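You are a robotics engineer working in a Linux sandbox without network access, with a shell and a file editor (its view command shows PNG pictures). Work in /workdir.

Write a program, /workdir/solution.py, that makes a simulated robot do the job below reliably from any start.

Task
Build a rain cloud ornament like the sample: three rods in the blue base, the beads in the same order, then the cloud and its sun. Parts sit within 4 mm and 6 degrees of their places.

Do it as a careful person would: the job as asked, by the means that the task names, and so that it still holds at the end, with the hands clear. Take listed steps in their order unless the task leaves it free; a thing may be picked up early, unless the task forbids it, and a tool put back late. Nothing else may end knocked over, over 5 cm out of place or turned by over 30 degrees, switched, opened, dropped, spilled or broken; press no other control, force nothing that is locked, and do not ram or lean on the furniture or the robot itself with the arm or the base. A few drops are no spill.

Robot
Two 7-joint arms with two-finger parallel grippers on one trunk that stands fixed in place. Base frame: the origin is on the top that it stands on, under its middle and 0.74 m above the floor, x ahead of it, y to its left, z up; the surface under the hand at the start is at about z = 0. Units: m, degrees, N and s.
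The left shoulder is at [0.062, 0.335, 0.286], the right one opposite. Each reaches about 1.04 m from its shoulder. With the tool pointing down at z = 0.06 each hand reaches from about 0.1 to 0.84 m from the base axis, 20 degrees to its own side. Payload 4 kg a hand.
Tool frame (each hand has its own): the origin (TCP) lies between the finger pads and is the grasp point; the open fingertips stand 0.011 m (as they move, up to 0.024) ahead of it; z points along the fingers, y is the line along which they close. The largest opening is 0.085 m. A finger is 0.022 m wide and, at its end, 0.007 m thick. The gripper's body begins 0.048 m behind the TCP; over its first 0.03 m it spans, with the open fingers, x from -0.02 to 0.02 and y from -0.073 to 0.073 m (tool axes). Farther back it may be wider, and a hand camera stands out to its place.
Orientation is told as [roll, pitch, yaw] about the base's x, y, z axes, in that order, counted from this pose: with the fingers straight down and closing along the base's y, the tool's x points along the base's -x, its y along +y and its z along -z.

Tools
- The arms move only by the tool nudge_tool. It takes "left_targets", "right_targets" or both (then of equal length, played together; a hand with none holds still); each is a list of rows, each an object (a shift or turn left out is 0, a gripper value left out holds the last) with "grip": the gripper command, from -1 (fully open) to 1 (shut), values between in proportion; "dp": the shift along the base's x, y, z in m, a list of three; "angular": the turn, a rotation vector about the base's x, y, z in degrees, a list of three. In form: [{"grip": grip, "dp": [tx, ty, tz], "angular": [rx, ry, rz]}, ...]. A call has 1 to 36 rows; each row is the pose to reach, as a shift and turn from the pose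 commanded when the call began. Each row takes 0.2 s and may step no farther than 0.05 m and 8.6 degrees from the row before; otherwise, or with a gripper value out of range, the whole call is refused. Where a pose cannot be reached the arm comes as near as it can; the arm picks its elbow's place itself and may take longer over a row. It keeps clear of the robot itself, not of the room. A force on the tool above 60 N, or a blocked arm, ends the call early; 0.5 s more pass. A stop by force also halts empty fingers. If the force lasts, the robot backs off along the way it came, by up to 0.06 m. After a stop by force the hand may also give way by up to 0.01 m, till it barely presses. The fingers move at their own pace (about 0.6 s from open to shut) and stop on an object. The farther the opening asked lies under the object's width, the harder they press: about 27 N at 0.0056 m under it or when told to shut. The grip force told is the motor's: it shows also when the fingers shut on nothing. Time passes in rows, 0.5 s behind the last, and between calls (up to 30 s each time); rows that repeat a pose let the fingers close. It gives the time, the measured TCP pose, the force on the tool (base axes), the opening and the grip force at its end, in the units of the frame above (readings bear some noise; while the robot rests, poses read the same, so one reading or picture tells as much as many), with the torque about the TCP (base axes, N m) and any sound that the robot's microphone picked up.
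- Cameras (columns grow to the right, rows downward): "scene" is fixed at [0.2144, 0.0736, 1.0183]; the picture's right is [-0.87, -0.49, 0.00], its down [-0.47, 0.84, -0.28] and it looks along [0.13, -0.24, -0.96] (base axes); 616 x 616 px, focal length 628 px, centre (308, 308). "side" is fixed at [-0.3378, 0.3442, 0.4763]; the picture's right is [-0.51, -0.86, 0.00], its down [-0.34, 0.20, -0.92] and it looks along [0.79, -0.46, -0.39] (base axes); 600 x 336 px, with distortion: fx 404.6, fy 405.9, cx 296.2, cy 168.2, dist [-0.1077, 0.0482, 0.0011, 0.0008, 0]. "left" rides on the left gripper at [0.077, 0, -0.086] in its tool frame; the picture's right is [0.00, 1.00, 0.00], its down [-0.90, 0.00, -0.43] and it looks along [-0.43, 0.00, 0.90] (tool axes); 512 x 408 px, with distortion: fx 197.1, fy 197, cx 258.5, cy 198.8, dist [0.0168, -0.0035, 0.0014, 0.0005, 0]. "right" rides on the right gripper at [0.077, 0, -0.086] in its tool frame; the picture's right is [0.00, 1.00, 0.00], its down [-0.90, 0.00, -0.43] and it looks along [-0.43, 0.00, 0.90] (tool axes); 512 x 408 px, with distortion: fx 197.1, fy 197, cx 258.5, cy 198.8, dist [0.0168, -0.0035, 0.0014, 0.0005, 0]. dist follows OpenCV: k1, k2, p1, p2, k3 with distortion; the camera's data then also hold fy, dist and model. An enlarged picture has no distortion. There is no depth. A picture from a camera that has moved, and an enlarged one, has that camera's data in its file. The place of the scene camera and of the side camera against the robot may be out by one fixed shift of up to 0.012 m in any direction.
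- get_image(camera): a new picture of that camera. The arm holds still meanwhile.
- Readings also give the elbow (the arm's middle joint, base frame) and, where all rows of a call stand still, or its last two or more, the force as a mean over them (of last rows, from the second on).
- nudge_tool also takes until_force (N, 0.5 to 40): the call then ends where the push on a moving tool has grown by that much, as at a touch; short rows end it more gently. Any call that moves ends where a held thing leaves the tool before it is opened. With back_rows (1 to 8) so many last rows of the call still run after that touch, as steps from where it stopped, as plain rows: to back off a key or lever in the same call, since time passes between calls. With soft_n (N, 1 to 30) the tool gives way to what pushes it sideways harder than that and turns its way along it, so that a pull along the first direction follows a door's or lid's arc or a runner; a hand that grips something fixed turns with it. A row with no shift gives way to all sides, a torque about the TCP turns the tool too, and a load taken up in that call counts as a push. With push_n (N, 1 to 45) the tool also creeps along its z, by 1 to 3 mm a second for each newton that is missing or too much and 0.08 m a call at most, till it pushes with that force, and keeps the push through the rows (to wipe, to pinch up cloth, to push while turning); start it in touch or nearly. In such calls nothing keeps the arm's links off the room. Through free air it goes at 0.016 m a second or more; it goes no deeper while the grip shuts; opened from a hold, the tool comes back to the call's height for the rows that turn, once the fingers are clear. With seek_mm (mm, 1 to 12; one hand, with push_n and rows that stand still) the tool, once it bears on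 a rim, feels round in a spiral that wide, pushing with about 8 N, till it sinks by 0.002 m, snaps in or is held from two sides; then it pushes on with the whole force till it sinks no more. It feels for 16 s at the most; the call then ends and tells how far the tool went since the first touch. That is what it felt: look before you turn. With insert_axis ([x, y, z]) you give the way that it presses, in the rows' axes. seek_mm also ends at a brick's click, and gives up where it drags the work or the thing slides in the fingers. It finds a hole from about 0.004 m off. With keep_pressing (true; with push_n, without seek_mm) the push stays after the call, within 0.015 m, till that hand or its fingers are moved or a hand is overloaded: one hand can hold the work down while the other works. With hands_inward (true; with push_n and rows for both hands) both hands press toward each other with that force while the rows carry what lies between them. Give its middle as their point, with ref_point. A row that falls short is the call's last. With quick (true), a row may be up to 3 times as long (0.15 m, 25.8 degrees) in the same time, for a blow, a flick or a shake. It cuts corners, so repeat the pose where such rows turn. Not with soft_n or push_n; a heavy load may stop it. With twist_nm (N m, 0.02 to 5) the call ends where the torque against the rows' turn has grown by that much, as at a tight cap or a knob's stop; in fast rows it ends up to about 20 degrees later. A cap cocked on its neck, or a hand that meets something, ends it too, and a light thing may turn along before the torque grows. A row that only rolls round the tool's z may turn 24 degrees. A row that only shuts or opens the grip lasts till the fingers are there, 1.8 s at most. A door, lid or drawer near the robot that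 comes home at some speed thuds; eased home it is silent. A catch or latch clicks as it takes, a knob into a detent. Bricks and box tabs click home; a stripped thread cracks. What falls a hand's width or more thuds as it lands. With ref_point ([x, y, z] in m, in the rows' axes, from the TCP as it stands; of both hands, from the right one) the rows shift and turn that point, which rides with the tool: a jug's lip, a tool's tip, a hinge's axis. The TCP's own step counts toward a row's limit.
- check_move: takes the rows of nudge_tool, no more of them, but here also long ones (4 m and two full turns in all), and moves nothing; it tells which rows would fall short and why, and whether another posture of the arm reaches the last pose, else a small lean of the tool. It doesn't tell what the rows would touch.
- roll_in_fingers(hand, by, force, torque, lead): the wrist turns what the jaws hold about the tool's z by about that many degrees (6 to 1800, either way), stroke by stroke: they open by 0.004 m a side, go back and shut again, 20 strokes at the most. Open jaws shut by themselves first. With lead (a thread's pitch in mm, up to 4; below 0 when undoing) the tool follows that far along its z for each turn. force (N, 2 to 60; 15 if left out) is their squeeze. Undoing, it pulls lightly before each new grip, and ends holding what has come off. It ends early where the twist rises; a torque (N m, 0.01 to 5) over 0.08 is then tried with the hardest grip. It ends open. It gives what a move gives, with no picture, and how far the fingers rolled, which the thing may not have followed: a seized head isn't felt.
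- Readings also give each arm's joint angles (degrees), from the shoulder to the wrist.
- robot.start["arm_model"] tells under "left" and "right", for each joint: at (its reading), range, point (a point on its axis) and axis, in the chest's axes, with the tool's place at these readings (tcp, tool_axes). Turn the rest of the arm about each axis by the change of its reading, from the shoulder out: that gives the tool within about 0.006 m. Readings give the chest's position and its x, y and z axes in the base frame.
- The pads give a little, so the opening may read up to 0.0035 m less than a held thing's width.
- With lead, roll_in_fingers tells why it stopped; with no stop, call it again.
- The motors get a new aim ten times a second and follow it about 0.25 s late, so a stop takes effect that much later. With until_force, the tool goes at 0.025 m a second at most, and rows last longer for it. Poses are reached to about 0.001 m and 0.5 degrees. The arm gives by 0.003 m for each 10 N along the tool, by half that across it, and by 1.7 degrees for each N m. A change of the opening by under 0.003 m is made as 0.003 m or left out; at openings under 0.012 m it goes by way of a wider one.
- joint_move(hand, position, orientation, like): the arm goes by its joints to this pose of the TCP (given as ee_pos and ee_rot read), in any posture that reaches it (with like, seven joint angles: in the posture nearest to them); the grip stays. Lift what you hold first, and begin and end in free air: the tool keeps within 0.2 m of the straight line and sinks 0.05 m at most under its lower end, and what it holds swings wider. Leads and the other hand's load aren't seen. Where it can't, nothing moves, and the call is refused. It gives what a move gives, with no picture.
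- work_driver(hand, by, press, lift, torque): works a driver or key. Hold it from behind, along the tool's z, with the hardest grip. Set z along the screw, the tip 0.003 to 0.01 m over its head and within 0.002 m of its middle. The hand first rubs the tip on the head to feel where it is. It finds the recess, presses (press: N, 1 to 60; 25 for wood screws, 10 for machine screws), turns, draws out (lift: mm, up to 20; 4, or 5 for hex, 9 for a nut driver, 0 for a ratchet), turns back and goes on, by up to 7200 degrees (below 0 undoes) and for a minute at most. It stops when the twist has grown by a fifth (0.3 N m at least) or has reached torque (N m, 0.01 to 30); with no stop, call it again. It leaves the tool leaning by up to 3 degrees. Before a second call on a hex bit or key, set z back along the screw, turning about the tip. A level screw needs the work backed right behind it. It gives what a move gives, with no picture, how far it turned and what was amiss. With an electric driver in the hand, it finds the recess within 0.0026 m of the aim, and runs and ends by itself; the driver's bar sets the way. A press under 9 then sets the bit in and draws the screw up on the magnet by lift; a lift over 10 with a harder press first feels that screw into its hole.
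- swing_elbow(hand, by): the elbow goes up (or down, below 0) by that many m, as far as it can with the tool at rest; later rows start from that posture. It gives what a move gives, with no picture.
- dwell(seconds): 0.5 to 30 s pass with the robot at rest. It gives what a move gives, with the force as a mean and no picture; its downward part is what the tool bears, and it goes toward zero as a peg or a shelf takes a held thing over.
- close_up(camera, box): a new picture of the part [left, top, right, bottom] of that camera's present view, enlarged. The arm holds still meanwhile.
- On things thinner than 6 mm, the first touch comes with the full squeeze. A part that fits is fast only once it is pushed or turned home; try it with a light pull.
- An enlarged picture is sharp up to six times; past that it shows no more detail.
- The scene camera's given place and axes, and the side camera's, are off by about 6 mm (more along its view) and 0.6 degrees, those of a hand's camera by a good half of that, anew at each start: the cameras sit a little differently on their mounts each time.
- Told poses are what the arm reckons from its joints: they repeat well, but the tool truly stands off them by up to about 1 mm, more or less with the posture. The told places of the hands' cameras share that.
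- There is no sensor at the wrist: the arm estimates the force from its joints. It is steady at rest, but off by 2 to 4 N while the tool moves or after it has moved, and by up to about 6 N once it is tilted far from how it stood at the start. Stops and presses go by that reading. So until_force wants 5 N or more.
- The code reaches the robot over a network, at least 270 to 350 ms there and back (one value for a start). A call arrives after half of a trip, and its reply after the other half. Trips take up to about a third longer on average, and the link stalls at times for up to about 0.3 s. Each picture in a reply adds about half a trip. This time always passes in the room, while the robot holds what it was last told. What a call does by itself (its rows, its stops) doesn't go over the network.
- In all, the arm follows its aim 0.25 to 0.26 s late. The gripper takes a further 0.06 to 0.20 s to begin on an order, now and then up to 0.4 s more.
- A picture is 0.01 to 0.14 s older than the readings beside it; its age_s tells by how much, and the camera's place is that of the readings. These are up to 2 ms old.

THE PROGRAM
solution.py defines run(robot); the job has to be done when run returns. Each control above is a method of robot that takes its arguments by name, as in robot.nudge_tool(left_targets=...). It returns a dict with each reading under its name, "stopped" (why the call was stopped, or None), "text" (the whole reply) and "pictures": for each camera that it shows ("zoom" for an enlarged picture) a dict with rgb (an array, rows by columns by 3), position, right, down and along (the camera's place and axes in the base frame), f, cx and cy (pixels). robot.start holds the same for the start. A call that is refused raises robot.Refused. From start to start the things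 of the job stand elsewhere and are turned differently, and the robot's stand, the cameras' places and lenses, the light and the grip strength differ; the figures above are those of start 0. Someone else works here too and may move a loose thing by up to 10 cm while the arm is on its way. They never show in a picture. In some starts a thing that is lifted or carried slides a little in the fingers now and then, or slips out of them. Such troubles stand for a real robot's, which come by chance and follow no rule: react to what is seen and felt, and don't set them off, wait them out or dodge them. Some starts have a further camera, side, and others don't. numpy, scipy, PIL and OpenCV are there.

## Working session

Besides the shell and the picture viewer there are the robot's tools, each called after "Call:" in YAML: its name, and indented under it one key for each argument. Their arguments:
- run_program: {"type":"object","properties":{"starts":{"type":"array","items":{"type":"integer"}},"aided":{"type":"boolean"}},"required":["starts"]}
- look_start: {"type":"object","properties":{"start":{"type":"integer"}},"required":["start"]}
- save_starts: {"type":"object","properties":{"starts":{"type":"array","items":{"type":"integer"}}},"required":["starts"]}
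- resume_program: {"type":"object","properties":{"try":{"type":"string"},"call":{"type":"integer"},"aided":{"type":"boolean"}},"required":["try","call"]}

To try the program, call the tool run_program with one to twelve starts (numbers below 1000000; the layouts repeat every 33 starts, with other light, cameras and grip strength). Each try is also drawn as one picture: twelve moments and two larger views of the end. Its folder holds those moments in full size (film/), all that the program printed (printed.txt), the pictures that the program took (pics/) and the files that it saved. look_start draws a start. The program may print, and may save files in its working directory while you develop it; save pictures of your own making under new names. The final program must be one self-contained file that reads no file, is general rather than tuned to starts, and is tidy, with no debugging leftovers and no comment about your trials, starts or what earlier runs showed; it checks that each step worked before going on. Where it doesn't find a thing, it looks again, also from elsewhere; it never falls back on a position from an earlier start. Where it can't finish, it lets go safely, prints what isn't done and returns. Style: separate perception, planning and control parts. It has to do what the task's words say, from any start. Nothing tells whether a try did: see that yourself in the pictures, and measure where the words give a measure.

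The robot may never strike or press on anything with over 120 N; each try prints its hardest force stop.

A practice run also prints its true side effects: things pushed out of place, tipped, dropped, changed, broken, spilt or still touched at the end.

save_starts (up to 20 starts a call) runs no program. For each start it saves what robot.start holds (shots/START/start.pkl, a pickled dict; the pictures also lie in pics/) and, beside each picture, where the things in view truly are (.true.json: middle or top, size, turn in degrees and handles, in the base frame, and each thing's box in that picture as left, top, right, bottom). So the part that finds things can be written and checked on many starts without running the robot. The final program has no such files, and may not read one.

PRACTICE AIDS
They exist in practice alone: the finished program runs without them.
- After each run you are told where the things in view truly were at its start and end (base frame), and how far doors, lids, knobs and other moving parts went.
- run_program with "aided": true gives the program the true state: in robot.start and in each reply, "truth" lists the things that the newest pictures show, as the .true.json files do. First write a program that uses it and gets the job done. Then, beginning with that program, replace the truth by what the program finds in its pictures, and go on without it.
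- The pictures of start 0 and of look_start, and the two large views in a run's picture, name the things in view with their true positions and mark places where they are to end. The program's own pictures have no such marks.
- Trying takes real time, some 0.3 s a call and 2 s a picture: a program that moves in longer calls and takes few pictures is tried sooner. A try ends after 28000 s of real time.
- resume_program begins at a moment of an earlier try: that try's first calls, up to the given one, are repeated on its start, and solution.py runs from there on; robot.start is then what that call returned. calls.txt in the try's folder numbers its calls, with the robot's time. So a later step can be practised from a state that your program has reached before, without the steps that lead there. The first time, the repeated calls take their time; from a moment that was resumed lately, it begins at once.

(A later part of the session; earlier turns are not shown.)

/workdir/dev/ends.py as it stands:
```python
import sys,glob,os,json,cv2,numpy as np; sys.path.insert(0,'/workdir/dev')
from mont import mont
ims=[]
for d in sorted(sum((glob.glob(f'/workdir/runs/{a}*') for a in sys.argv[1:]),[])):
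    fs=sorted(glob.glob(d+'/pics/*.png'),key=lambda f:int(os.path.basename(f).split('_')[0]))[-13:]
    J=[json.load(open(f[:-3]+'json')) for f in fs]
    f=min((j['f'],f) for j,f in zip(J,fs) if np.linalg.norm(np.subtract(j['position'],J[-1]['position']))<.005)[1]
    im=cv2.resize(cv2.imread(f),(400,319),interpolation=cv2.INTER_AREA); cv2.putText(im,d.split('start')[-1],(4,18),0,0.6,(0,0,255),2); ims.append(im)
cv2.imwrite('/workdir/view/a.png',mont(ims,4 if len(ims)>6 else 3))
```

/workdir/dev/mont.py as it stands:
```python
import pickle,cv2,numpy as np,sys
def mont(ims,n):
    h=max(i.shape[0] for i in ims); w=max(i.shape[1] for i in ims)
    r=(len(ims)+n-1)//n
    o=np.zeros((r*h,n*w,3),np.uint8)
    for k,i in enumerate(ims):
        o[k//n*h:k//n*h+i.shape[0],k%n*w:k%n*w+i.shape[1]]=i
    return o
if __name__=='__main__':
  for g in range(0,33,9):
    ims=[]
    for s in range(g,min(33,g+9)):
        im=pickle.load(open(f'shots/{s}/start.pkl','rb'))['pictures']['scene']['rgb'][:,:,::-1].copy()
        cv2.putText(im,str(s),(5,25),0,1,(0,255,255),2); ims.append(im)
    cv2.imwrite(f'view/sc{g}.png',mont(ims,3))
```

Call:
run_program:
  starts: [421,422,423,424,425,426,427,428,429,430,432,453]

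```text
start 421: the program ran to its end; ended at 658 s after 390 calls; force stops 0; side effects: none; picture: runs/060_start421/film.png
truly, at the start (base frame, m): ornament base middle [0.334, -0.117, 0.015], turned -61.0 degrees; raindrop bead middle [0.398, 0.259, 0.014], turned -103.0 degrees; raindrop bead middle [0.427, 0.188, 0.014], turned 114.0 degrees; raindrop bead middle [0.42, 0.006, 0.014], turned -179.0 degrees; raindrop bead middle [0.225, 0.28, 0.014], turned 113.0 degrees; raindrop bead middle [0.188, -0.087, 0.014], turned 161.0 degrees; raindrop bead middle [0.2, -0.155, 0.014], turned 33.0 degrees; raindrop bead middle [0.384, 0.179, 0.014], turned -90.0 degrees; raindrop bead middle [0.236, -0.103, 0.014], turned -172.0 degrees; raindrop bead middle [0.199, 0.219, 0.014], turned -27.0 degrees; brass rod middle [0.287, -0.324, 0.076], turned -105.0 degrees; brass rod middle [0.275, -0.368, 0.076], turned -105.0 degrees; brass rod middle [0.263, -0.411, 0.076], turned -105.0 degrees; plywood cloud middle [0.395, -0.325, 0.029], turned -48.0 degrees; plywood sun middle [0.214, -0.419, 0.039], turned -105.0 degrees; sample ornament middle [0.618, -0.185, 0.121], turned -84.0 degrees
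truly, at the end (base frame, m): ornament base middle [0.334, -0.117, 0.015], turned -61.0 degrees; raindrop bead middle [0.334, -0.117, 0.071], turned -139.0 degrees; raindrop bead middle [0.314, -0.081, 0.071], turned 147.0 degrees; raindrop bead middle [0.334, -0.117, 0.044], turned 177.0 degrees; raindrop bead middle [0.314, -0.08, 0.098], turned 123.0 degrees; raindrop bead middle [0.314, -0.08, 0.044], turned -113.0 degrees; raindrop bead middle [0.335, -0.117, 0.098], turned 54.0 degrees; raindrop bead middle [0.354, -0.154, 0.044], turned -74.0 degrees; raindrop bead middle [0.354, -0.154, 0.071], turned 149.0 degrees; raindrop bead middle [0.355, -0.153, 0.098], turned -87.0 degrees; brass rod middle [0.334, -0.117, 0.072], turned -76.0 degrees; brass rod middle [0.314, -0.08, 0.072], turned -90.0 degrees; brass rod middle [0.355, -0.154, 0.072], turned -120.0 degrees; plywood cloud middle [0.335, -0.118, 0.151], turned -61.0 degrees; plywood sun middle [0.355, -0.154, 0.172], turned -61.0 degrees; bead board middle [0.267, 0.136, 0.01], turned -83.0 degrees
Setback: the fingers did not close on the blue bead.
Setback: the blue bead is not where it was.
The ornament is built.

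start 422: the program ran to its end; ended at 648 s after 380 calls; force stops 0; side effects: none; picture: runs/060_start422/film.png
truly, at the start (base frame, m): ornament base middle [0.385, -0.209, 0.015], turned -169.0 degrees; raindrop bead middle [0.34, 0.214, 0.014], turned -130.0 degrees; raindrop bead middle [0.205, 0.166, 0.014], turned 172.0 degrees; raindrop bead middle [0.25, -0.07, 0.026], turned 65.0 degrees; raindrop bead middle [0.426, 0.012, 0.014], turned -89.0 degrees; raindrop bead middle [0.214, -0.118, 0.014], turned -5.0 degrees; raindrop bead middle [0.158, 0.017, 0.026], turned -129.0 degrees; raindrop bead middle [0.355, -0.087, 0.014], turned -91.0 degrees; raindrop bead middle [0.403, -0.065, 0.014], turned -99.0 degrees; raindrop bead middle [0.427, 0.224, 0.014], turned -163.0 degrees; brass rod middle [0.244, -0.229, 0.076], turned -85.0 degrees; brass rod middle [0.248, -0.274, 0.076], turned -85.0 degrees; brass rod middle [0.252, -0.318, 0.076], turned -85.0 degrees; plywood cloud middle [0.46, -0.441, 0.029], turned 84.0 degrees; plywood sun middle [0.209, -0.342, 0.039], turned -85.0 degrees; rod holder middle [0.199, -0.288, 0.02], turned -85.0 degrees
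truly, at the end (base frame, m): ornament base middle [0.385, -0.209, 0.015], turned -169.0 degrees; raindrop bead middle [0.426, -0.201, 0.044], turned 158.0 degrees; raindrop bead middle [0.343, -0.217, 0.044], turned 44.0 degrees; raindrop bead middle [0.344, -0.217, 0.071], turned 68.0 degrees; raindrop bead middle [0.426, -0.202, 0.098], turned -107.0 degrees; raindrop bead middle [0.344, -0.217, 0.098], turned 65.0 degrees; raindrop bead middle [0.426, -0.201, 0.071], turned -67.0 degrees; raindrop bead middle [0.385, -0.209, 0.098], turned -97.0 degrees; raindrop bead middle [0.385, -0.209, 0.044], turned -86.0 degrees; raindrop bead middle [0.385, -0.209, 0.071], turned 157.0 degrees; brass rod middle [0.385, -0.209, 0.072], turned -79.0 degrees; brass rod middle [0.426, -0.201, 0.072], turned -49.0 degrees; brass rod middle [0.344, -0.217, 0.072], turned -48.0 degrees; plywood cloud middle [0.384, -0.21, 0.151], turned -169.0 degrees; plywood sun middle [0.344, -0.218, 0.172], turned 11.0 degrees; bead board middle [0.221, -0.029, 0.01], turned -91.0 degrees
The ornament is built.

start 423: the program ran to its end; ended at 609 s after 379 calls; force stops 0; side effects: none; picture: runs/060_start423/film.png
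truly, at the start (base frame, m): ornament base middle [0.368, -0.119, 0.015], turned -123.0 degrees; raindrop bead middle [0.439, 0.204, 0.014], turned -21.0 degrees; raindrop bead middle [0.283, 0.179, 0.014], turned 30.0 degrees; raindrop bead middle [0.23, -0.104, 0.014], turned 106.0 degrees; raindrop bead middle [0.343, 0.212, 0.014], turned -142.0 degrees; raindrop bead middle [0.398, 0.155, 0.026], turned -54.0 degrees; raindrop bead middle [0.264, -0.156, 0.014], turned -29.0 degrees; raindrop bead middle [0.45, 0.066, 0.014], turned -61.0 degrees; raindrop bead middle [0.469, 0.004, 0.014], turned -47.0 degrees; raindrop bead middle [0.222, 0.16, 0.014], turned 29.0 degrees; brass rod middle [0.408, -0.354, 0.076], turned -90.0 degrees; brass rod middle [0.408, -0.399, 0.076], turned -90.0 degrees; brass rod middle [0.408, -0.444, 0.076], turned -90.0 degrees; plywood cloud middle [0.2, -0.298, 0.029], turned -137.0 degrees; plywood sun middle [0.363, -0.463, 0.039], turned -90.0 degrees; bead board middle [0.335, 0.09, 0.01], turned -90.0 degrees
truly, at the end (base frame, m): ornament base middle [0.368, -0.119, 0.015], turned -123.0 degrees; raindrop bead middle [0.346, -0.155, 0.098], turned -103.0 degrees; raindrop bead middle [0.392, -0.085, 0.071], turned -8.0 degrees; raindrop bead middle [0.346, -0.155, 0.071], turned 110.0 degrees; raindrop bead middle [0.391, -0.084, 0.098], turned -160.0 degrees; raindrop bead middle [0.369, -0.12, 0.071], turned -68.0 degrees; raindrop bead middle [0.346, -0.154, 0.044], turned 9.0 degrees; raindrop bead middle [0.369, -0.12, 0.098], turned -83.0 degrees; raindrop bead middle [0.368, -0.119, 0.044], turned -73.0 degrees; raindrop bead middle [0.391, -0.084, 0.044], turned 20.0 degrees; brass rod middle [0.368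, -0.12, 0.072], turned -93.0 degrees; brass rod middle [0.391, -0.084, 0.072], turned -3.0 degrees; brass rod middle [0.346, -0.155, 0.072], turned -47.0 degrees; plywood cloud middle [0.369, -0.121, 0.151], turned -123.0 degrees; plywood sun middle [0.347, -0.156, 0.172], turned 57.0 degrees; bead board middle [0.335, 0.09, 0.01], turned -90.0 degrees
Setback: the blue bead is not where it was.
The ornament is built.

start 424: the program ran to its end; ended at 648 s after 384 calls; force stops 0; side effects: none; picture: runs/060_start424/film.png
truly, at the start (base frame, m): ornament base middle [0.295, -0.19, 0.015], turned -90.0 degrees; raindrop bead middle [0.265, -0.024, 0.014], turned -7.0 degrees; raindrop bead middle [0.399, -0.182, 0.014], turned -134.0 degrees; raindrop bead middle [0.208, 0.174, 0.014], turned 26.0 degrees; raindrop bead middle [0.221, -0.136, 0.014], turned -47.0 degrees; raindrop bead middle [0.23, -0.197, 0.014], turned 84.0 degrees; raindrop bead middle [0.385, -0.027, 0.014], turned -161.0 degrees; raindrop bead middle [0.399, 0.133, 0.014], turned 121.0 degrees; raindrop bead middle [0.27, -0.083, 0.014], turned -123.0 degrees; raindrop bead middle [0.067, 0.108, 0.011], turned 87.0 degrees; brass rod middle [0.322, -0.44, 0.076], turned -118.0 degrees; brass rod middle [0.301, -0.48, 0.076], turned -118.0 degrees; brass rod middle [0.279, -0.52, 0.076], turned -118.0 degrees; plywood cloud middle [0.138, -0.15, 0.029], turned -85.0 degrees; plywood sun middle [0.23, -0.516, 0.039], turned -118.0 degrees; sample ornament middle [0.528, -0.298, 0.121], turned -112.0 degrees
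truly, at the end (base frame, m): ornament base middle [0.295, -0.19, 0.015], turned -90.0 degrees; raindrop bead middle [0.295, -0.19, 0.071], turned -23.0 degrees; raindrop bead middle [0.295, -0.149, 0.071], turned -148.0 degrees; raindrop bead middle [0.295, -0.19, 0.044], turned 36.0 degrees; raindrop bead middle [0.295, -0.233, 0.071], turned -6.0 degrees; raindrop bead middle [0.295, -0.148, 0.044], turned 156.0 degrees; raindrop bead middle [0.296, -0.19, 0.098], turned -151.0 degrees; raindrop bead middle [0.295, -0.232, 0.044], turned 98.0 degrees; raindrop bead middle [0.295, -0.149, 0.098], turned -115.0 degrees; raindrop bead middle [0.296, -0.233, 0.098], turned -28.0 degrees; brass rod middle [0.295, -0.19, 0.072], turned -99.0 degrees; brass rod middle [0.295, -0.148, 0.072], turned 0.0 degrees; brass rod middle [0.295, -0.232, 0.072], turned -30.0 degrees; plywood cloud middle [0.295, -0.191, 0.151], turned -90.0 degrees; plywood sun middle [0.296, -0.233, 0.172], turned 90.0 degrees; bead board middle [0.181, 0.044, 0.01], turned -74.0 degrees
The ornament is built.

start 425: the program ran to its end; ended at 664 s after 398 calls; force stops 0; side effects: none; picture: runs/060_start425/film.png
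truly, at the start (base frame, m): ornament base middle [0.321, -0.078, 0.015], turned 79.0 degrees; raindrop bead middle [0.062, 0.083, 0.026], turned 40.0 degrees; raindrop bead middle [0.172, -0.046, 0.014], turned 150.0 degrees; raindrop bead middle [0.077, 0.221, 0.014], turned -62.0 degrees; raindrop bead middle [0.041, 0.168, 0.014], turned -64.0 degrees; raindrop bead middle [0.262, 0.04, 0.014], turned -73.0 degrees; raindrop bead middle [0.202, 0.034, 0.014], turned 114.0 degrees; raindrop bead middle [0.146, 0.103, 0.026], turned -148.0 degrees; raindrop bead middle [-0.025, 0.086, 0.014], turned 152.0 degrees; raindrop bead middle [0.218, 0.172, 0.014], turned 13.0 degrees; brass rod middle [0.47, -0.158, 0.076], turned -40.0 degrees; brass rod middle [0.504, -0.187, 0.076], turned -40.0 degrees; brass rod middle [0.538, -0.216, 0.076], turned -40.0 degrees; plywood cloud middle [0.201, -0.24, 0.029], turned -98.0 degrees; plywood sun middle [0.525, -0.263, 0.039], turned -40.0 degrees; rod holder middle [0.479, -0.231, 0.02], turned -40.0 degrees
truly, at the end (base frame, m): ornament base middle [0.321, -0.078, 0.015], turned 79.0 degrees; raindrop bead middle [0.329, -0.036, 0.098], turned 82.0 degrees; raindrop bead middle [0.33, -0.037, 0.044], turned -175.0 degrees; raindrop bead middle [0.313, -0.119, 0.098], turned -92.0 degrees; raindrop bead middle [0.321, -0.077, 0.044], turned -123.0 degrees; raindrop bead middle [0.313, -0.119, 0.044], turned -107.0 degrees; raindrop bead middle [0.313, -0.119, 0.071], turned 73.0 degrees; raindrop bead middle [0.322, -0.077, 0.098], turned 174.0 degrees; raindrop bead middle [0.33, -0.037, 0.071], turned -172.0 degrees; raindrop bead middle [0.322, -0.077, 0.071], turned -21.0 degrees; brass rod middle [0.321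, -0.078, 0.072], turned -41.0 degrees; brass rod middle [0.313, -0.119, 0.072], turned -71.0 degrees; brass rod middle [0.329, -0.036, 0.072], turned 4.0 degrees; plywood cloud middle [0.322, -0.077, 0.151], turned 79.0 degrees; plywood sun middle [0.33, -0.036, 0.172], turned 79.0 degrees; sample ornament middle [0.488, 0.019, 0.121], turned -44.0 degrees
Setback: the left arm was stopped on its way.
The left hand has lost the cloud.
The ornament is built.

start 426: the program ran to its end; ended at 717 s after 391 calls; force stops 0; side effects: none; picture: runs/060_start426/film.png
truly, at the start (base frame, m): ornament base middle [0.292, -0.141, 0.015], turned -76.0 degrees; raindrop bead middle [0.378, -0.067, 0.014], turned -12.0 degrees; raindrop bead middle [0.355, 0.221, 0.01], turned -29.0 degrees; raindrop bead middle [0.382, 0.224, 0.014], turned -71.0 degrees; raindrop bead middle [0.435, -0.121, 0.014], turned 51.0 degrees; raindrop bead middle [0.39, -0.022, 0.014], turned -177.0 degrees; raindrop bead middle [0.315, 0.216, 0.014], turned -16.0 degrees; raindrop bead middle [0.473, -0.032, 0.014], turned 89.0 degrees; raindrop bead middle [0.47, 0.146, 0.014], turned -128.0 degrees; raindrop bead middle [0.457, 0.061, 0.014], turned 20.0 degrees; brass rod middle [0.248, -0.331, 0.076], turned -73.0 degrees; brass rod middle [0.261, -0.374, 0.076], turned -73.0 degrees; brass rod middle [0.274, -0.417, 0.076], turned -73.0 degrees; plywood cloud middle [0.497, -0.176, 0.029], turned 73.0 degrees; plywood sun middle [0.237, -0.449, 0.039], turned -73.0 degrees; sample ornament middle [0.634, -0.38, 0.121], turned -71.0 degrees
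truly, at the end (base frame, m): ornament base middle [0.292, -0.141, 0.015], turned -76.0 degrees; raindrop bead middle [0.302, -0.182, 0.098], turned 10.0 degrees; raindrop bead middle [0.303, -0.182, 0.044], turned 44.0 degrees; raindrop bead middle [0.302, -0.182, 0.071], turned -52.0 degrees; raindrop bead middle [0.292, -0.142, 0.044], turned 31.0 degrees; raindrop bead middle [0.292, -0.141, 0.071], turned -118.0 degrees; raindrop bead middle [0.282, -0.101, 0.071], turned -43.0 degrees; raindrop bead middle [0.292, -0.142, 0.098], turned 72.0 degrees; raindrop bead middle [0.282, -0.101, 0.098], turned -173.0 degrees; raindrop bead middle [0.282, -0.101, 0.044], turned -1.0 degrees; brass rod middle [0.292, -0.141, 0.072], turned -61.0 degrees; brass rod middle [0.282, -0.101, 0.072], turned -61.0 degrees; brass rod middle [0.302, -0.182, 0.072], turned -91.0 degrees; plywood cloud middle [0.293, -0.142, 0.151], turned -76.0 degrees; plywood sun middle [0.303, -0.182, 0.172], turned -76.0 degrees; rod holder middle [0.216, -0.398, 0.02], turned -73.0 degrees
The ornament is built.

start 427: the program ran to its end; ended at 635 s after 378 calls; force stops 0; side effects: none; picture: runs/060_start427/film.png
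truly, at the start (base frame, m): ornament base middle [0.378, -0.131, 0.015], turned -31.0 degrees; raindrop bead middle [0.124, -0.013, 0.026], turned 82.0 degrees; raindrop bead middle [0.264, 0.091, 0.014], turned -120.0 degrees; raindrop bead middle [0.116, 0.117, 0.014], turned -3.0 degrees; raindrop bead middle [0.245, -0.14, 0.014], turned 49.0 degrees; raindrop bead middle [0.253, -0.065, 0.014], turned 96.0 degrees; raindrop bead middle [0.159, 0.148, 0.014], turned -180.0 degrees; raindrop bead middle [0.511, -0.185, 0.014], turned 119.0 degrees; raindrop bead middle [0.312, 0.013, 0.014], turned -122.0 degrees; raindrop bead middle [0.189, 0.07, 0.026], turned -48.0 degrees; brass rod middle [0.502, -0.244, 0.076], turned -44.0 degrees; brass rod middle [0.534, -0.275, 0.076], turned -44.0 degrees; brass rod middle [0.566, -0.307, 0.076], turned -44.0 degrees; plywood cloud middle [0.284, -0.352, 0.029], turned 90.0 degrees; plywood sun middle [0.549, -0.353, 0.039], turned -44.0 degrees; sample ornament middle [0.569, 0.032, 0.121], turned -12.0 degrees
truly, at the end (base frame, m): ornament base middle [0.378, -0.131, 0.015], turned -31.0 degrees; raindrop bead middle [0.414, -0.153, 0.098], turned 115.0 degrees; raindrop bead middle [0.378, -0.131, 0.098], turned -166.0 degrees; raindrop bead middle [0.342, -0.11, 0.098], turned -42.0 degrees; raindrop bead middle [0.414, -0.153, 0.071], turned 89.0 degrees; raindrop bead middle [0.342, -0.109, 0.044], turned 143.0 degrees; raindrop bead middle [0.342, -0.11, 0.071], turned 175.0 degrees; raindrop bead middle [0.414, -0.153, 0.044], turned 149.0 degrees; raindrop bead middle [0.378, -0.132, 0.044], turned -150.0 degrees; raindrop bead middle [0.378, -0.131, 0.071], turned -142.0 degrees; brass rod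 middle [0.378, -0.131, 0.072], turned 0.0 degrees; brass rod middle [0.342, -0.109, 0.072], turned -31.0 degrees; brass rod middle [0.414, -0.153, 0.072], turned -32.0 degrees; plywood cloud middle [0.379, -0.132, 0.151], turned -32.0 degrees; plywood sun middle [0.414, -0.153, 0.172], turned -32.0 degrees; rod holder middle [0.506, -0.318, 0.02], turned -44.0 degrees
The ornament is built.

start 428: the program ran to its end; ended at 895 s after 490 calls; force stops 0; side effects: none; picture: runs/060_start428/film.png
truly, at the start (base frame, m): ornament base middle [0.275, 0.004, 0.015], turned -162.0 degrees; raindrop bead middle [0.172, 0.158, 0.014], turned -157.0 degrees; raindrop bead middle [-0.027, 0.273, 0.014], turned 95.0 degrees; raindrop bead middle [0.032, 0.159, 0.026], turned -79.0 degrees; raindrop bead middle [-0.123, 0.147, 0.014], turned 148.0 degrees; raindrop bead middle [-0.074, 0.218, 0.01], turned 158.0 degrees; raindrop bead middle [0.105, 0.052, 0.014], turned 7.0 degrees; raindrop bead middle [-0.1, 0.224, 0.014], turned 39.0 degrees; raindrop bead middle [0.122, -0.028, 0.014], turned -106.0 degrees; raindrop bead middle [0.156, 0.105, 0.014], turned 37.0 degrees; brass rod middle [0.307, -0.139, 0.076], turned -34.0 degrees; brass rod middle [0.344, -0.165, 0.076], turned -34.0 degrees; brass rod middle [0.381, -0.19, 0.076], turned -34.0 degrees; plywood cloud middle [0.467, -0.124, 0.029], turned 7.0 degrees; plywood sun middle [0.372, -0.238, 0.039], turned -34.0 degrees; sample ornament middle [0.494, 0.082, 0.121], turned -56.0 degrees
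truly, at the end (base frame, m): ornament base middle [0.275, 0.004, 0.015], turned -162.0 degrees; raindrop bead middle [0.315, 0.017, 0.044], turned -158.0 degrees; raindrop bead middle [0.235, -0.009, 0.044], turned 70.0 degrees; raindrop bead middle [0.275, 0.004, 0.044], turned -32.0 degrees; raindrop bead middle [0.235, -0.009, 0.071], turned 153.0 degrees; raindrop bead middle [0.236, -0.01, 0.098], turned -38.0 degrees; raindrop bead middle [0.276, 0.004, 0.098], turned -51.0 degrees; raindrop bead middle [0.315, 0.017, 0.071], turned 65.0 degrees; raindrop bead middle [0.315, 0.016, 0.098], turned -125.0 degrees; raindrop bead middle [0.276, 0.004, 0.071], turned 22.0 degrees; brass rod middle [0.235, -0.009, 0.072], turned -26.0 degrees; brass rod middle [0.315, 0.017, 0.072], turned 3.0 degrees; brass rod middle [0.275, 0.004, 0.072], turned 18.0 degrees; plywood cloud middle [0.275, 0.003, 0.151], turned -162.0 degrees; plywood sun middle [0.236, -0.011, 0.172], turned 18.0 degrees; sample ornament middle [0.494, 0.082, 0.121], turned -56.0 degrees
Setback: the right arm was stopped on its way.
The right hand has lost the white bead.
Setback: the cloud did not come along.
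The right hand has lost the cloud.
The ornament is built.

start 429: the program ran to its end; ended at 879 s after 488 calls; force stops 0; side effects: none; picture: runs/060_start429/film.png
truly, at the start (base frame, m): ornament base middle [0.492, -0.104, 0.015], turned 179.0 degrees; raindrop bead middle [0.311, 0.224, 0.014], turned -46.0 degrees; raindrop bead middle [0.472, 0.114, 0.014], turned -140.0 degrees; raindrop bead middle [0.331, -0.09, 0.014], turned -35.0 degrees; raindrop bead middle [0.334, -0.139, 0.014], turned -23.0 degrees; raindrop bead middle [0.337, -0.034, 0.014], turned -111.0 degrees; raindrop bead middle [0.472, -0.021, 0.014], turned 106.0 degrees; raindrop bead middle [0.245, 0.197, 0.014], turned 158.0 degrees; raindrop bead middle [0.189, -0.23, 0.014], turned 30.0 degrees; raindrop bead middle [0.441, 0.066, 0.014], turned 120.0 degrees; brass rod middle [0.396, -0.335, 0.076], turned -108.0 degrees; brass rod middle [0.382, -0.378, 0.076], turned -108.0 degrees; brass rod middle [0.368, -0.421, 0.076], turned -108.0 degrees; plywood cloud middle [0.343, -0.24, 0.029], turned -5.0 degrees; plywood sun middle [0.319, -0.426, 0.039], turned -108.0 degrees; sample ornament middle [0.537, -0.408, 0.121], turned -82.0 degrees
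truly, at the end (base frame, m): ornament base middle [0.492, -0.104, 0.015], turned 179.0 degrees; raindrop bead middle [0.534, -0.104, 0.044], turned -81.0 degrees; raindrop bead middle [0.45, -0.103, 0.044], turned 4.0 degrees; raindrop bead middle [0.491, -0.103, 0.044], turned -66.0 degrees; raindrop bead middle [0.449, -0.103, 0.071], turned -84.0 degrees; raindrop bead middle [0.45, -0.103, 0.098], turned 145.0 degrees; raindrop bead middle [0.534, -0.104, 0.071], turned 75.0 degrees; raindrop bead middle [0.492, -0.104, 0.098], turned 95.0 degrees; raindrop bead middle [0.534, -0.104, 0.098], turned 60.0 degrees; raindrop bead middle [0.492, -0.104, 0.071], turned 93.0 degrees; brass rod middle [0.492, -0.103, 0.072], turned -45.0 degrees; brass rod middle [0.534, -0.104, 0.072], turned -45.0 degrees; brass rod middle [0.45, -0.103, 0.072], turned -61.0 degrees; plywood cloud middle [0.491, -0.103, 0.151], turned 179.0 degrees; plywood sun middle [0.45, -0.102, 0.172], turned -180.0 degrees; rod holder middle [0.331, -0.372, 0.02], turned -108.0 degrees
Setback: the fingers did not close on the blue bead.
Setback: the right arm was stopped on its way.
The right hand has lost the white bead.
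Setback: the teal bead did not come along.
The right hand has lost the teal bead.
Setback: the white bead has turned in the fingers.
The ornament is built.

start 430: the program ran to its end; ended at 677 s after 392 calls; force stops 0; side effects: none; picture: runs/060_start430/film.png
truly, at the start (base frame, m): ornament base middle [0.391, -0.145, 0.015], turned -36.0 degrees; raindrop bead middle [0.245, -0.187, 0.014], turned 167.0 degrees; raindrop bead middle [0.353, -0.025, 0.014], turned 105.0 degrees; raindrop bead middle [0.27, -0.057, 0.014], turned -169.0 degrees; raindrop bead middle [0.184, 0.048, 0.026], turned -94.0 degrees; raindrop bead middle [0.431, -0.07, 0.014], turned 165.0 degrees; raindrop bead middle [0.332, 0.018, 0.014], turned 140.0 degrees; raindrop bead middle [0.18, 0.195, 0.01], turned -145.0 degrees; raindrop bead middle [0.303, -0.24, 0.014], turned -60.0 degrees; raindrop bead middle [0.067, 0.07, 0.014], turned 48.0 degrees; brass rod middle [0.527, -0.28, 0.076], turned -68.0 degrees; brass rod middle [0.544, -0.322, 0.076], turned -68.0 degrees; brass rod middle [0.561, -0.364, 0.076], turned -68.0 degrees; plywood cloud middle [0.616, -0.201, 0.029], turned -79.0 degrees; plywood sun middle [0.527, -0.399, 0.039], turned -68.0 degrees; sample ornament middle [0.636, 0.003, 0.121], turned -36.0 degrees
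truly, at the end (base frame, m): ornament base middle [0.391, -0.145, 0.015], turned -36.0 degrees; raindrop bead middle [0.391, -0.145, 0.071], turned 177.0 degrees; raindrop bead middle [0.392, -0.146, 0.098], turned 85.0 degrees; raindrop bead middle [0.358, -0.121, 0.098], turned -142.0 degrees; raindrop bead middle [0.425, -0.17, 0.071], turned -152.0 degrees; raindrop bead middle [0.357, -0.121, 0.044], turned 162.0 degrees; raindrop bead middle [0.357, -0.121, 0.071], turned 136.0 degrees; raindrop bead middle [0.425, -0.169, 0.044], turned -120.0 degrees; raindrop bead middle [0.391, -0.145, 0.044], turned -24.0 degrees; raindrop bead middle [0.425, -0.17, 0.098], turned -30.0 degrees; brass rod middle [0.391, -0.145, 0.072], turned -20.0 degrees; brass rod middle [0.357, -0.121, 0.072], turned -36.0 degrees; brass rod middle [0.425, -0.17, 0.072], turned -50.0 degrees; plywood cloud middle [0.392, -0.145, 0.151], turned -35.0 degrees; plywood sun middle [0.425, -0.169, 0.172], turned -36.0 degrees; rod holder middle [0.501, -0.35, 0.02], turned -68.0 degrees
The ornament is built.

start 432: the program ran to its end; ended at 664 s after 369 calls; force stops 0; side effects: none; picture: runs/060_start432/film.png
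truly, at the start (base frame, m): ornament base middle [0.191, 0.15, 0.015], turned 3.0 degrees; raindrop bead middle [0.391, 0.209, 0.014], turned -73.0 degrees; raindrop bead middle [0.274, 0.332, 0.026], turned 165.0 degrees; raindrop bead middle [0.421, 0.298, 0.014], turned -14.0 degrees; raindrop bead middle [0.4, 0.438, 0.014], turned 160.0 degrees; raindrop bead middle [0.294, 0.476, 0.014], turned -79.0 degrees; raindrop bead middle [0.339, 0.46, 0.014], turned 18.0 degrees; raindrop bead middle [0.176, 0.412, 0.014], turned -41.0 degrees; raindrop bead middle [0.413, 0.166, 0.014], turned -88.0 degrees; raindrop bead middle [0.222, 0.475, 0.014], turned -59.0 degrees; brass rod middle [0.219, -0.008, 0.076], turned -61.0 degrees; brass rod middle [0.241, -0.047, 0.076], turned -61.0 degrees; brass rod middle [0.263, -0.087, 0.076], turned -61.0 degrees; plywood cloud middle [0.447, -0.152, 0.029], turned 89.0 degrees; plywood sun middle [0.233, -0.126, 0.039], turned -61.0 degrees; sample ornament middle [0.586, 0.096, 0.121], turned -80.0 degrees
truly, at the end (base frame, m): ornament base middle [0.191, 0.15, 0.015], turned 3.0 degrees; raindrop bead middle [0.19, 0.151, 0.071], turned -86.0 degrees; raindrop bead middle [0.191, 0.151, 0.098], turned -166.0 degrees; raindrop bead middle [0.149, 0.149, 0.098], turned 48.0 degrees; raindrop bead middle [0.233, 0.152, 0.071], turned -172.0 degrees; raindrop bead middle [0.233, 0.153, 0.098], turned -7.0 degrees; raindrop bead middle [0.233, 0.153, 0.044], turned 87.0 degrees; raindrop bead middle [0.148, 0.148, 0.071], turned 35.0 degrees; raindrop bead middle [0.191, 0.151, 0.044], turned -126.0 degrees; raindrop bead middle [0.148, 0.148, 0.044], turned -140.0 degrees; brass rod middle [0.191, 0.151, 0.072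], turned -57.0 degrees; brass rod middle [0.149, 0.148, 0.072], turned -56.0 degrees; brass rod middle [0.233, 0.153, 0.072], turned -56.0 degrees; plywood cloud middle [0.192, 0.151, 0.151], turned 3.0 degrees; plywood sun middle [0.233, 0.153, 0.172], turned 3.0 degrees; rod holder middle [0.202, -0.08, 0.02], turned -61.0 degrees
The ornament is built.

start 453: the program ran to its end; ended at 598 s after 374 calls; force stops 0; side effects: none; picture: runs/060_start453/film.png
truly, at the start (base frame, m): ornament base middle [0.361, -0.087, 0.015], turned 39.0 degrees; raindrop bead middle [0.259, 0.075, 0.014], turned 142.0 degrees; raindrop bead middle [0.129, 0.116, 0.014], turned -31.0 degrees; raindrop bead middle [0.19, 0.177, 0.014], turned -30.0 degrees; raindrop bead middle [0.252, -0.223, 0.014], turned -97.0 degrees; raindrop bead middle [0.339, -0.242, 0.014], turned -9.0 degrees; raindrop bead middle [0.236, -0.016, 0.026], turned -176.0 degrees; raindrop bead middle [0.432, -0.124, 0.014], turned 130.0 degrees; raindrop bead middle [0.411, -0.238, 0.014], turned 147.0 degrees; raindrop bead middle [0.34, -0.329, 0.014], turned 131.0 degrees; brass rod middle [0.509, -0.25, 0.076], turned -49.0 degrees; brass rod middle [0.538, -0.284, 0.076], turned -49.0 degrees; brass rod middle [0.568, -0.318, 0.076], turned -49.0 degrees; plywood cloud middle [0.612, -0.402, 0.029], turned -133.0 degrees; plywood sun middle [0.547, -0.362, 0.039], turned -49.0 degrees; sample ornament middle [0.661, -0.043, 0.121], turned -19.0 degrees
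truly, at the end (base frame, m): ornament base middle [0.361, -0.087, 0.015], turned 39.0 degrees; raindrop bead middle [0.361, -0.087, 0.071], turned 109.0 degrees; raindrop bead middle [0.362, -0.087, 0.098], turned -78.0 degrees; raindrop bead middle [0.362, -0.087, 0.044], turned -52.0 degrees; raindrop bead middle [0.394, -0.061, 0.071], turned -134.0 degrees; raindrop bead middle [0.329, -0.113, 0.044], turned -34.0 degrees; raindrop bead middle [0.329, -0.113, 0.071], turned 94.0 degrees; raindrop bead middle [0.394, -0.061, 0.044], turned 156.0 degrees; raindrop bead middle [0.329, -0.113, 0.098], turned 165.0 degrees; raindrop bead middle [0.394, -0.061, 0.098], turned 107.0 degrees; brass rod middle [0.361, -0.087, 0.072], turned -5.0 degrees; brass rod middle [0.329, -0.113, 0.072], turned -6.0 degrees; brass rod middle [0.394, -0.06, 0.072], turned -6.0 degrees; plywood cloud middle [0.363, -0.086, 0.151], turned 39.0 degrees; plywood sun middle [0.395, -0.06, 0.172], turned 40.0 degrees; bead board middle [0.178, -0.035, 0.01], turned -40.0 degrees
The ornament is built.
```

```bash
cd /workdir && python dev/ends.py 060; md5sum solution.py runs/060_start453/solution.py; grep -n -E "^(import|from) " solution.py; grep -n -E "\bopen\(|pickle|imwrite|truth|DEV|note\(" solution.py
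```

```text
431c1edb83b3a4813aa438982d4180f0  solution.py
431c1edb83b3a4813aa438982d4180f0  runs/060_start453/solution.py
2:import contextlib
3:import copy
4:import itertools
5:from collections import Counter
6:from dataclasses import dataclass, replace
8:import cv2
9:import numpy as np
10:from scipy import ndimage
11:from scipy.spatial.transform import Rotation
```

View /workdir/view/a.png

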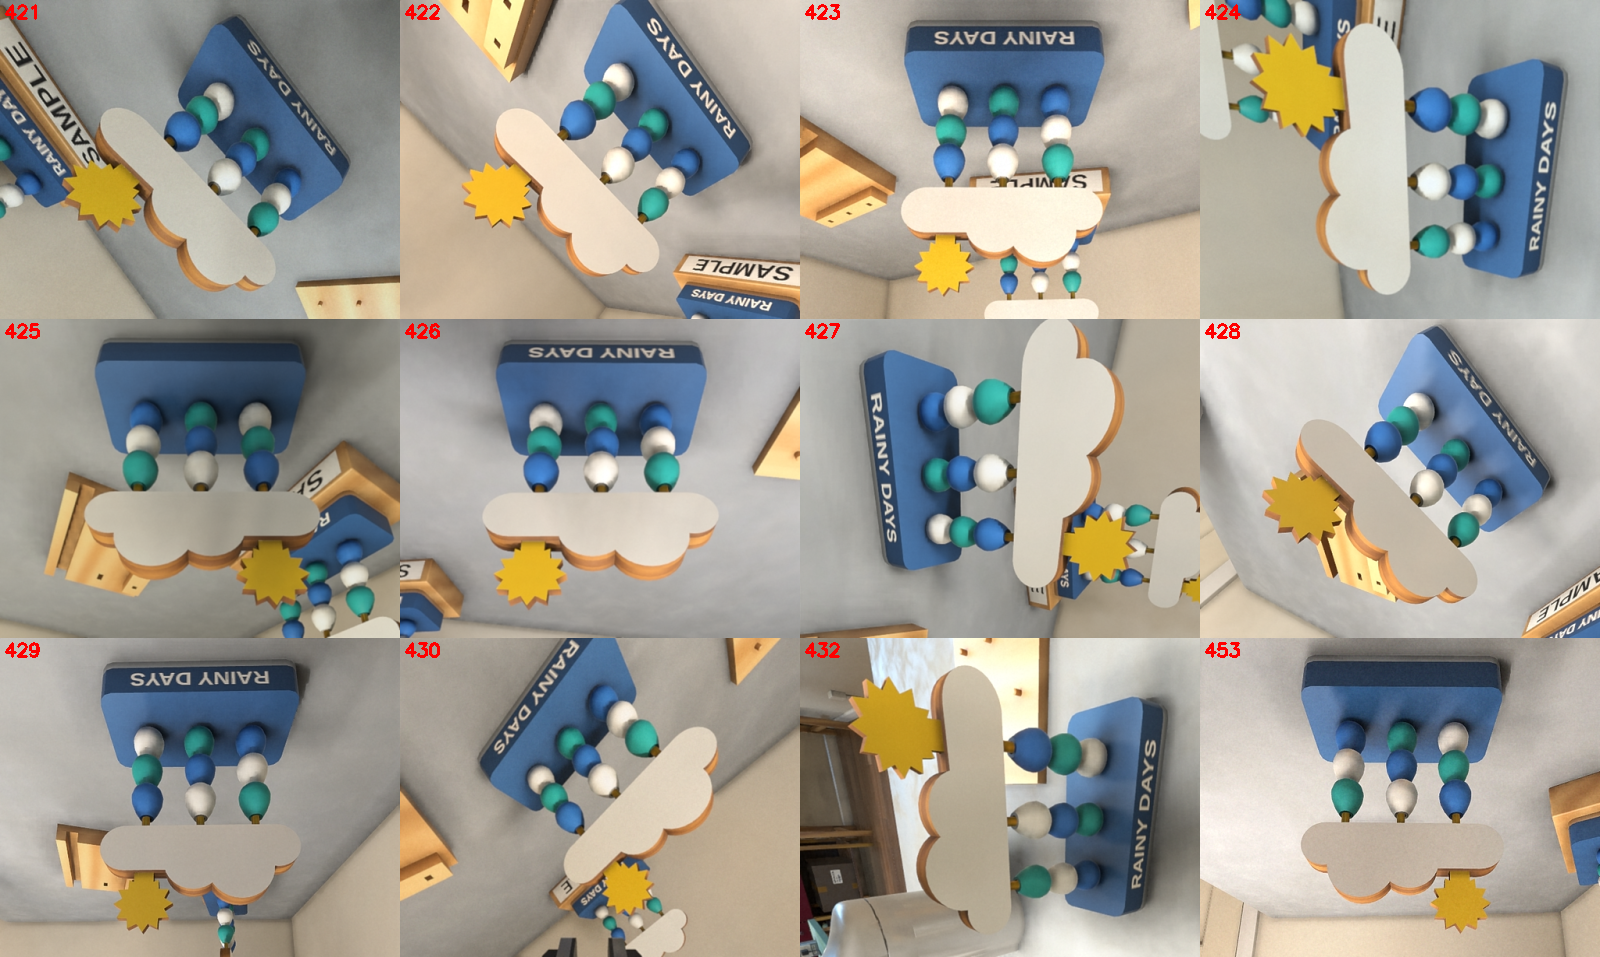

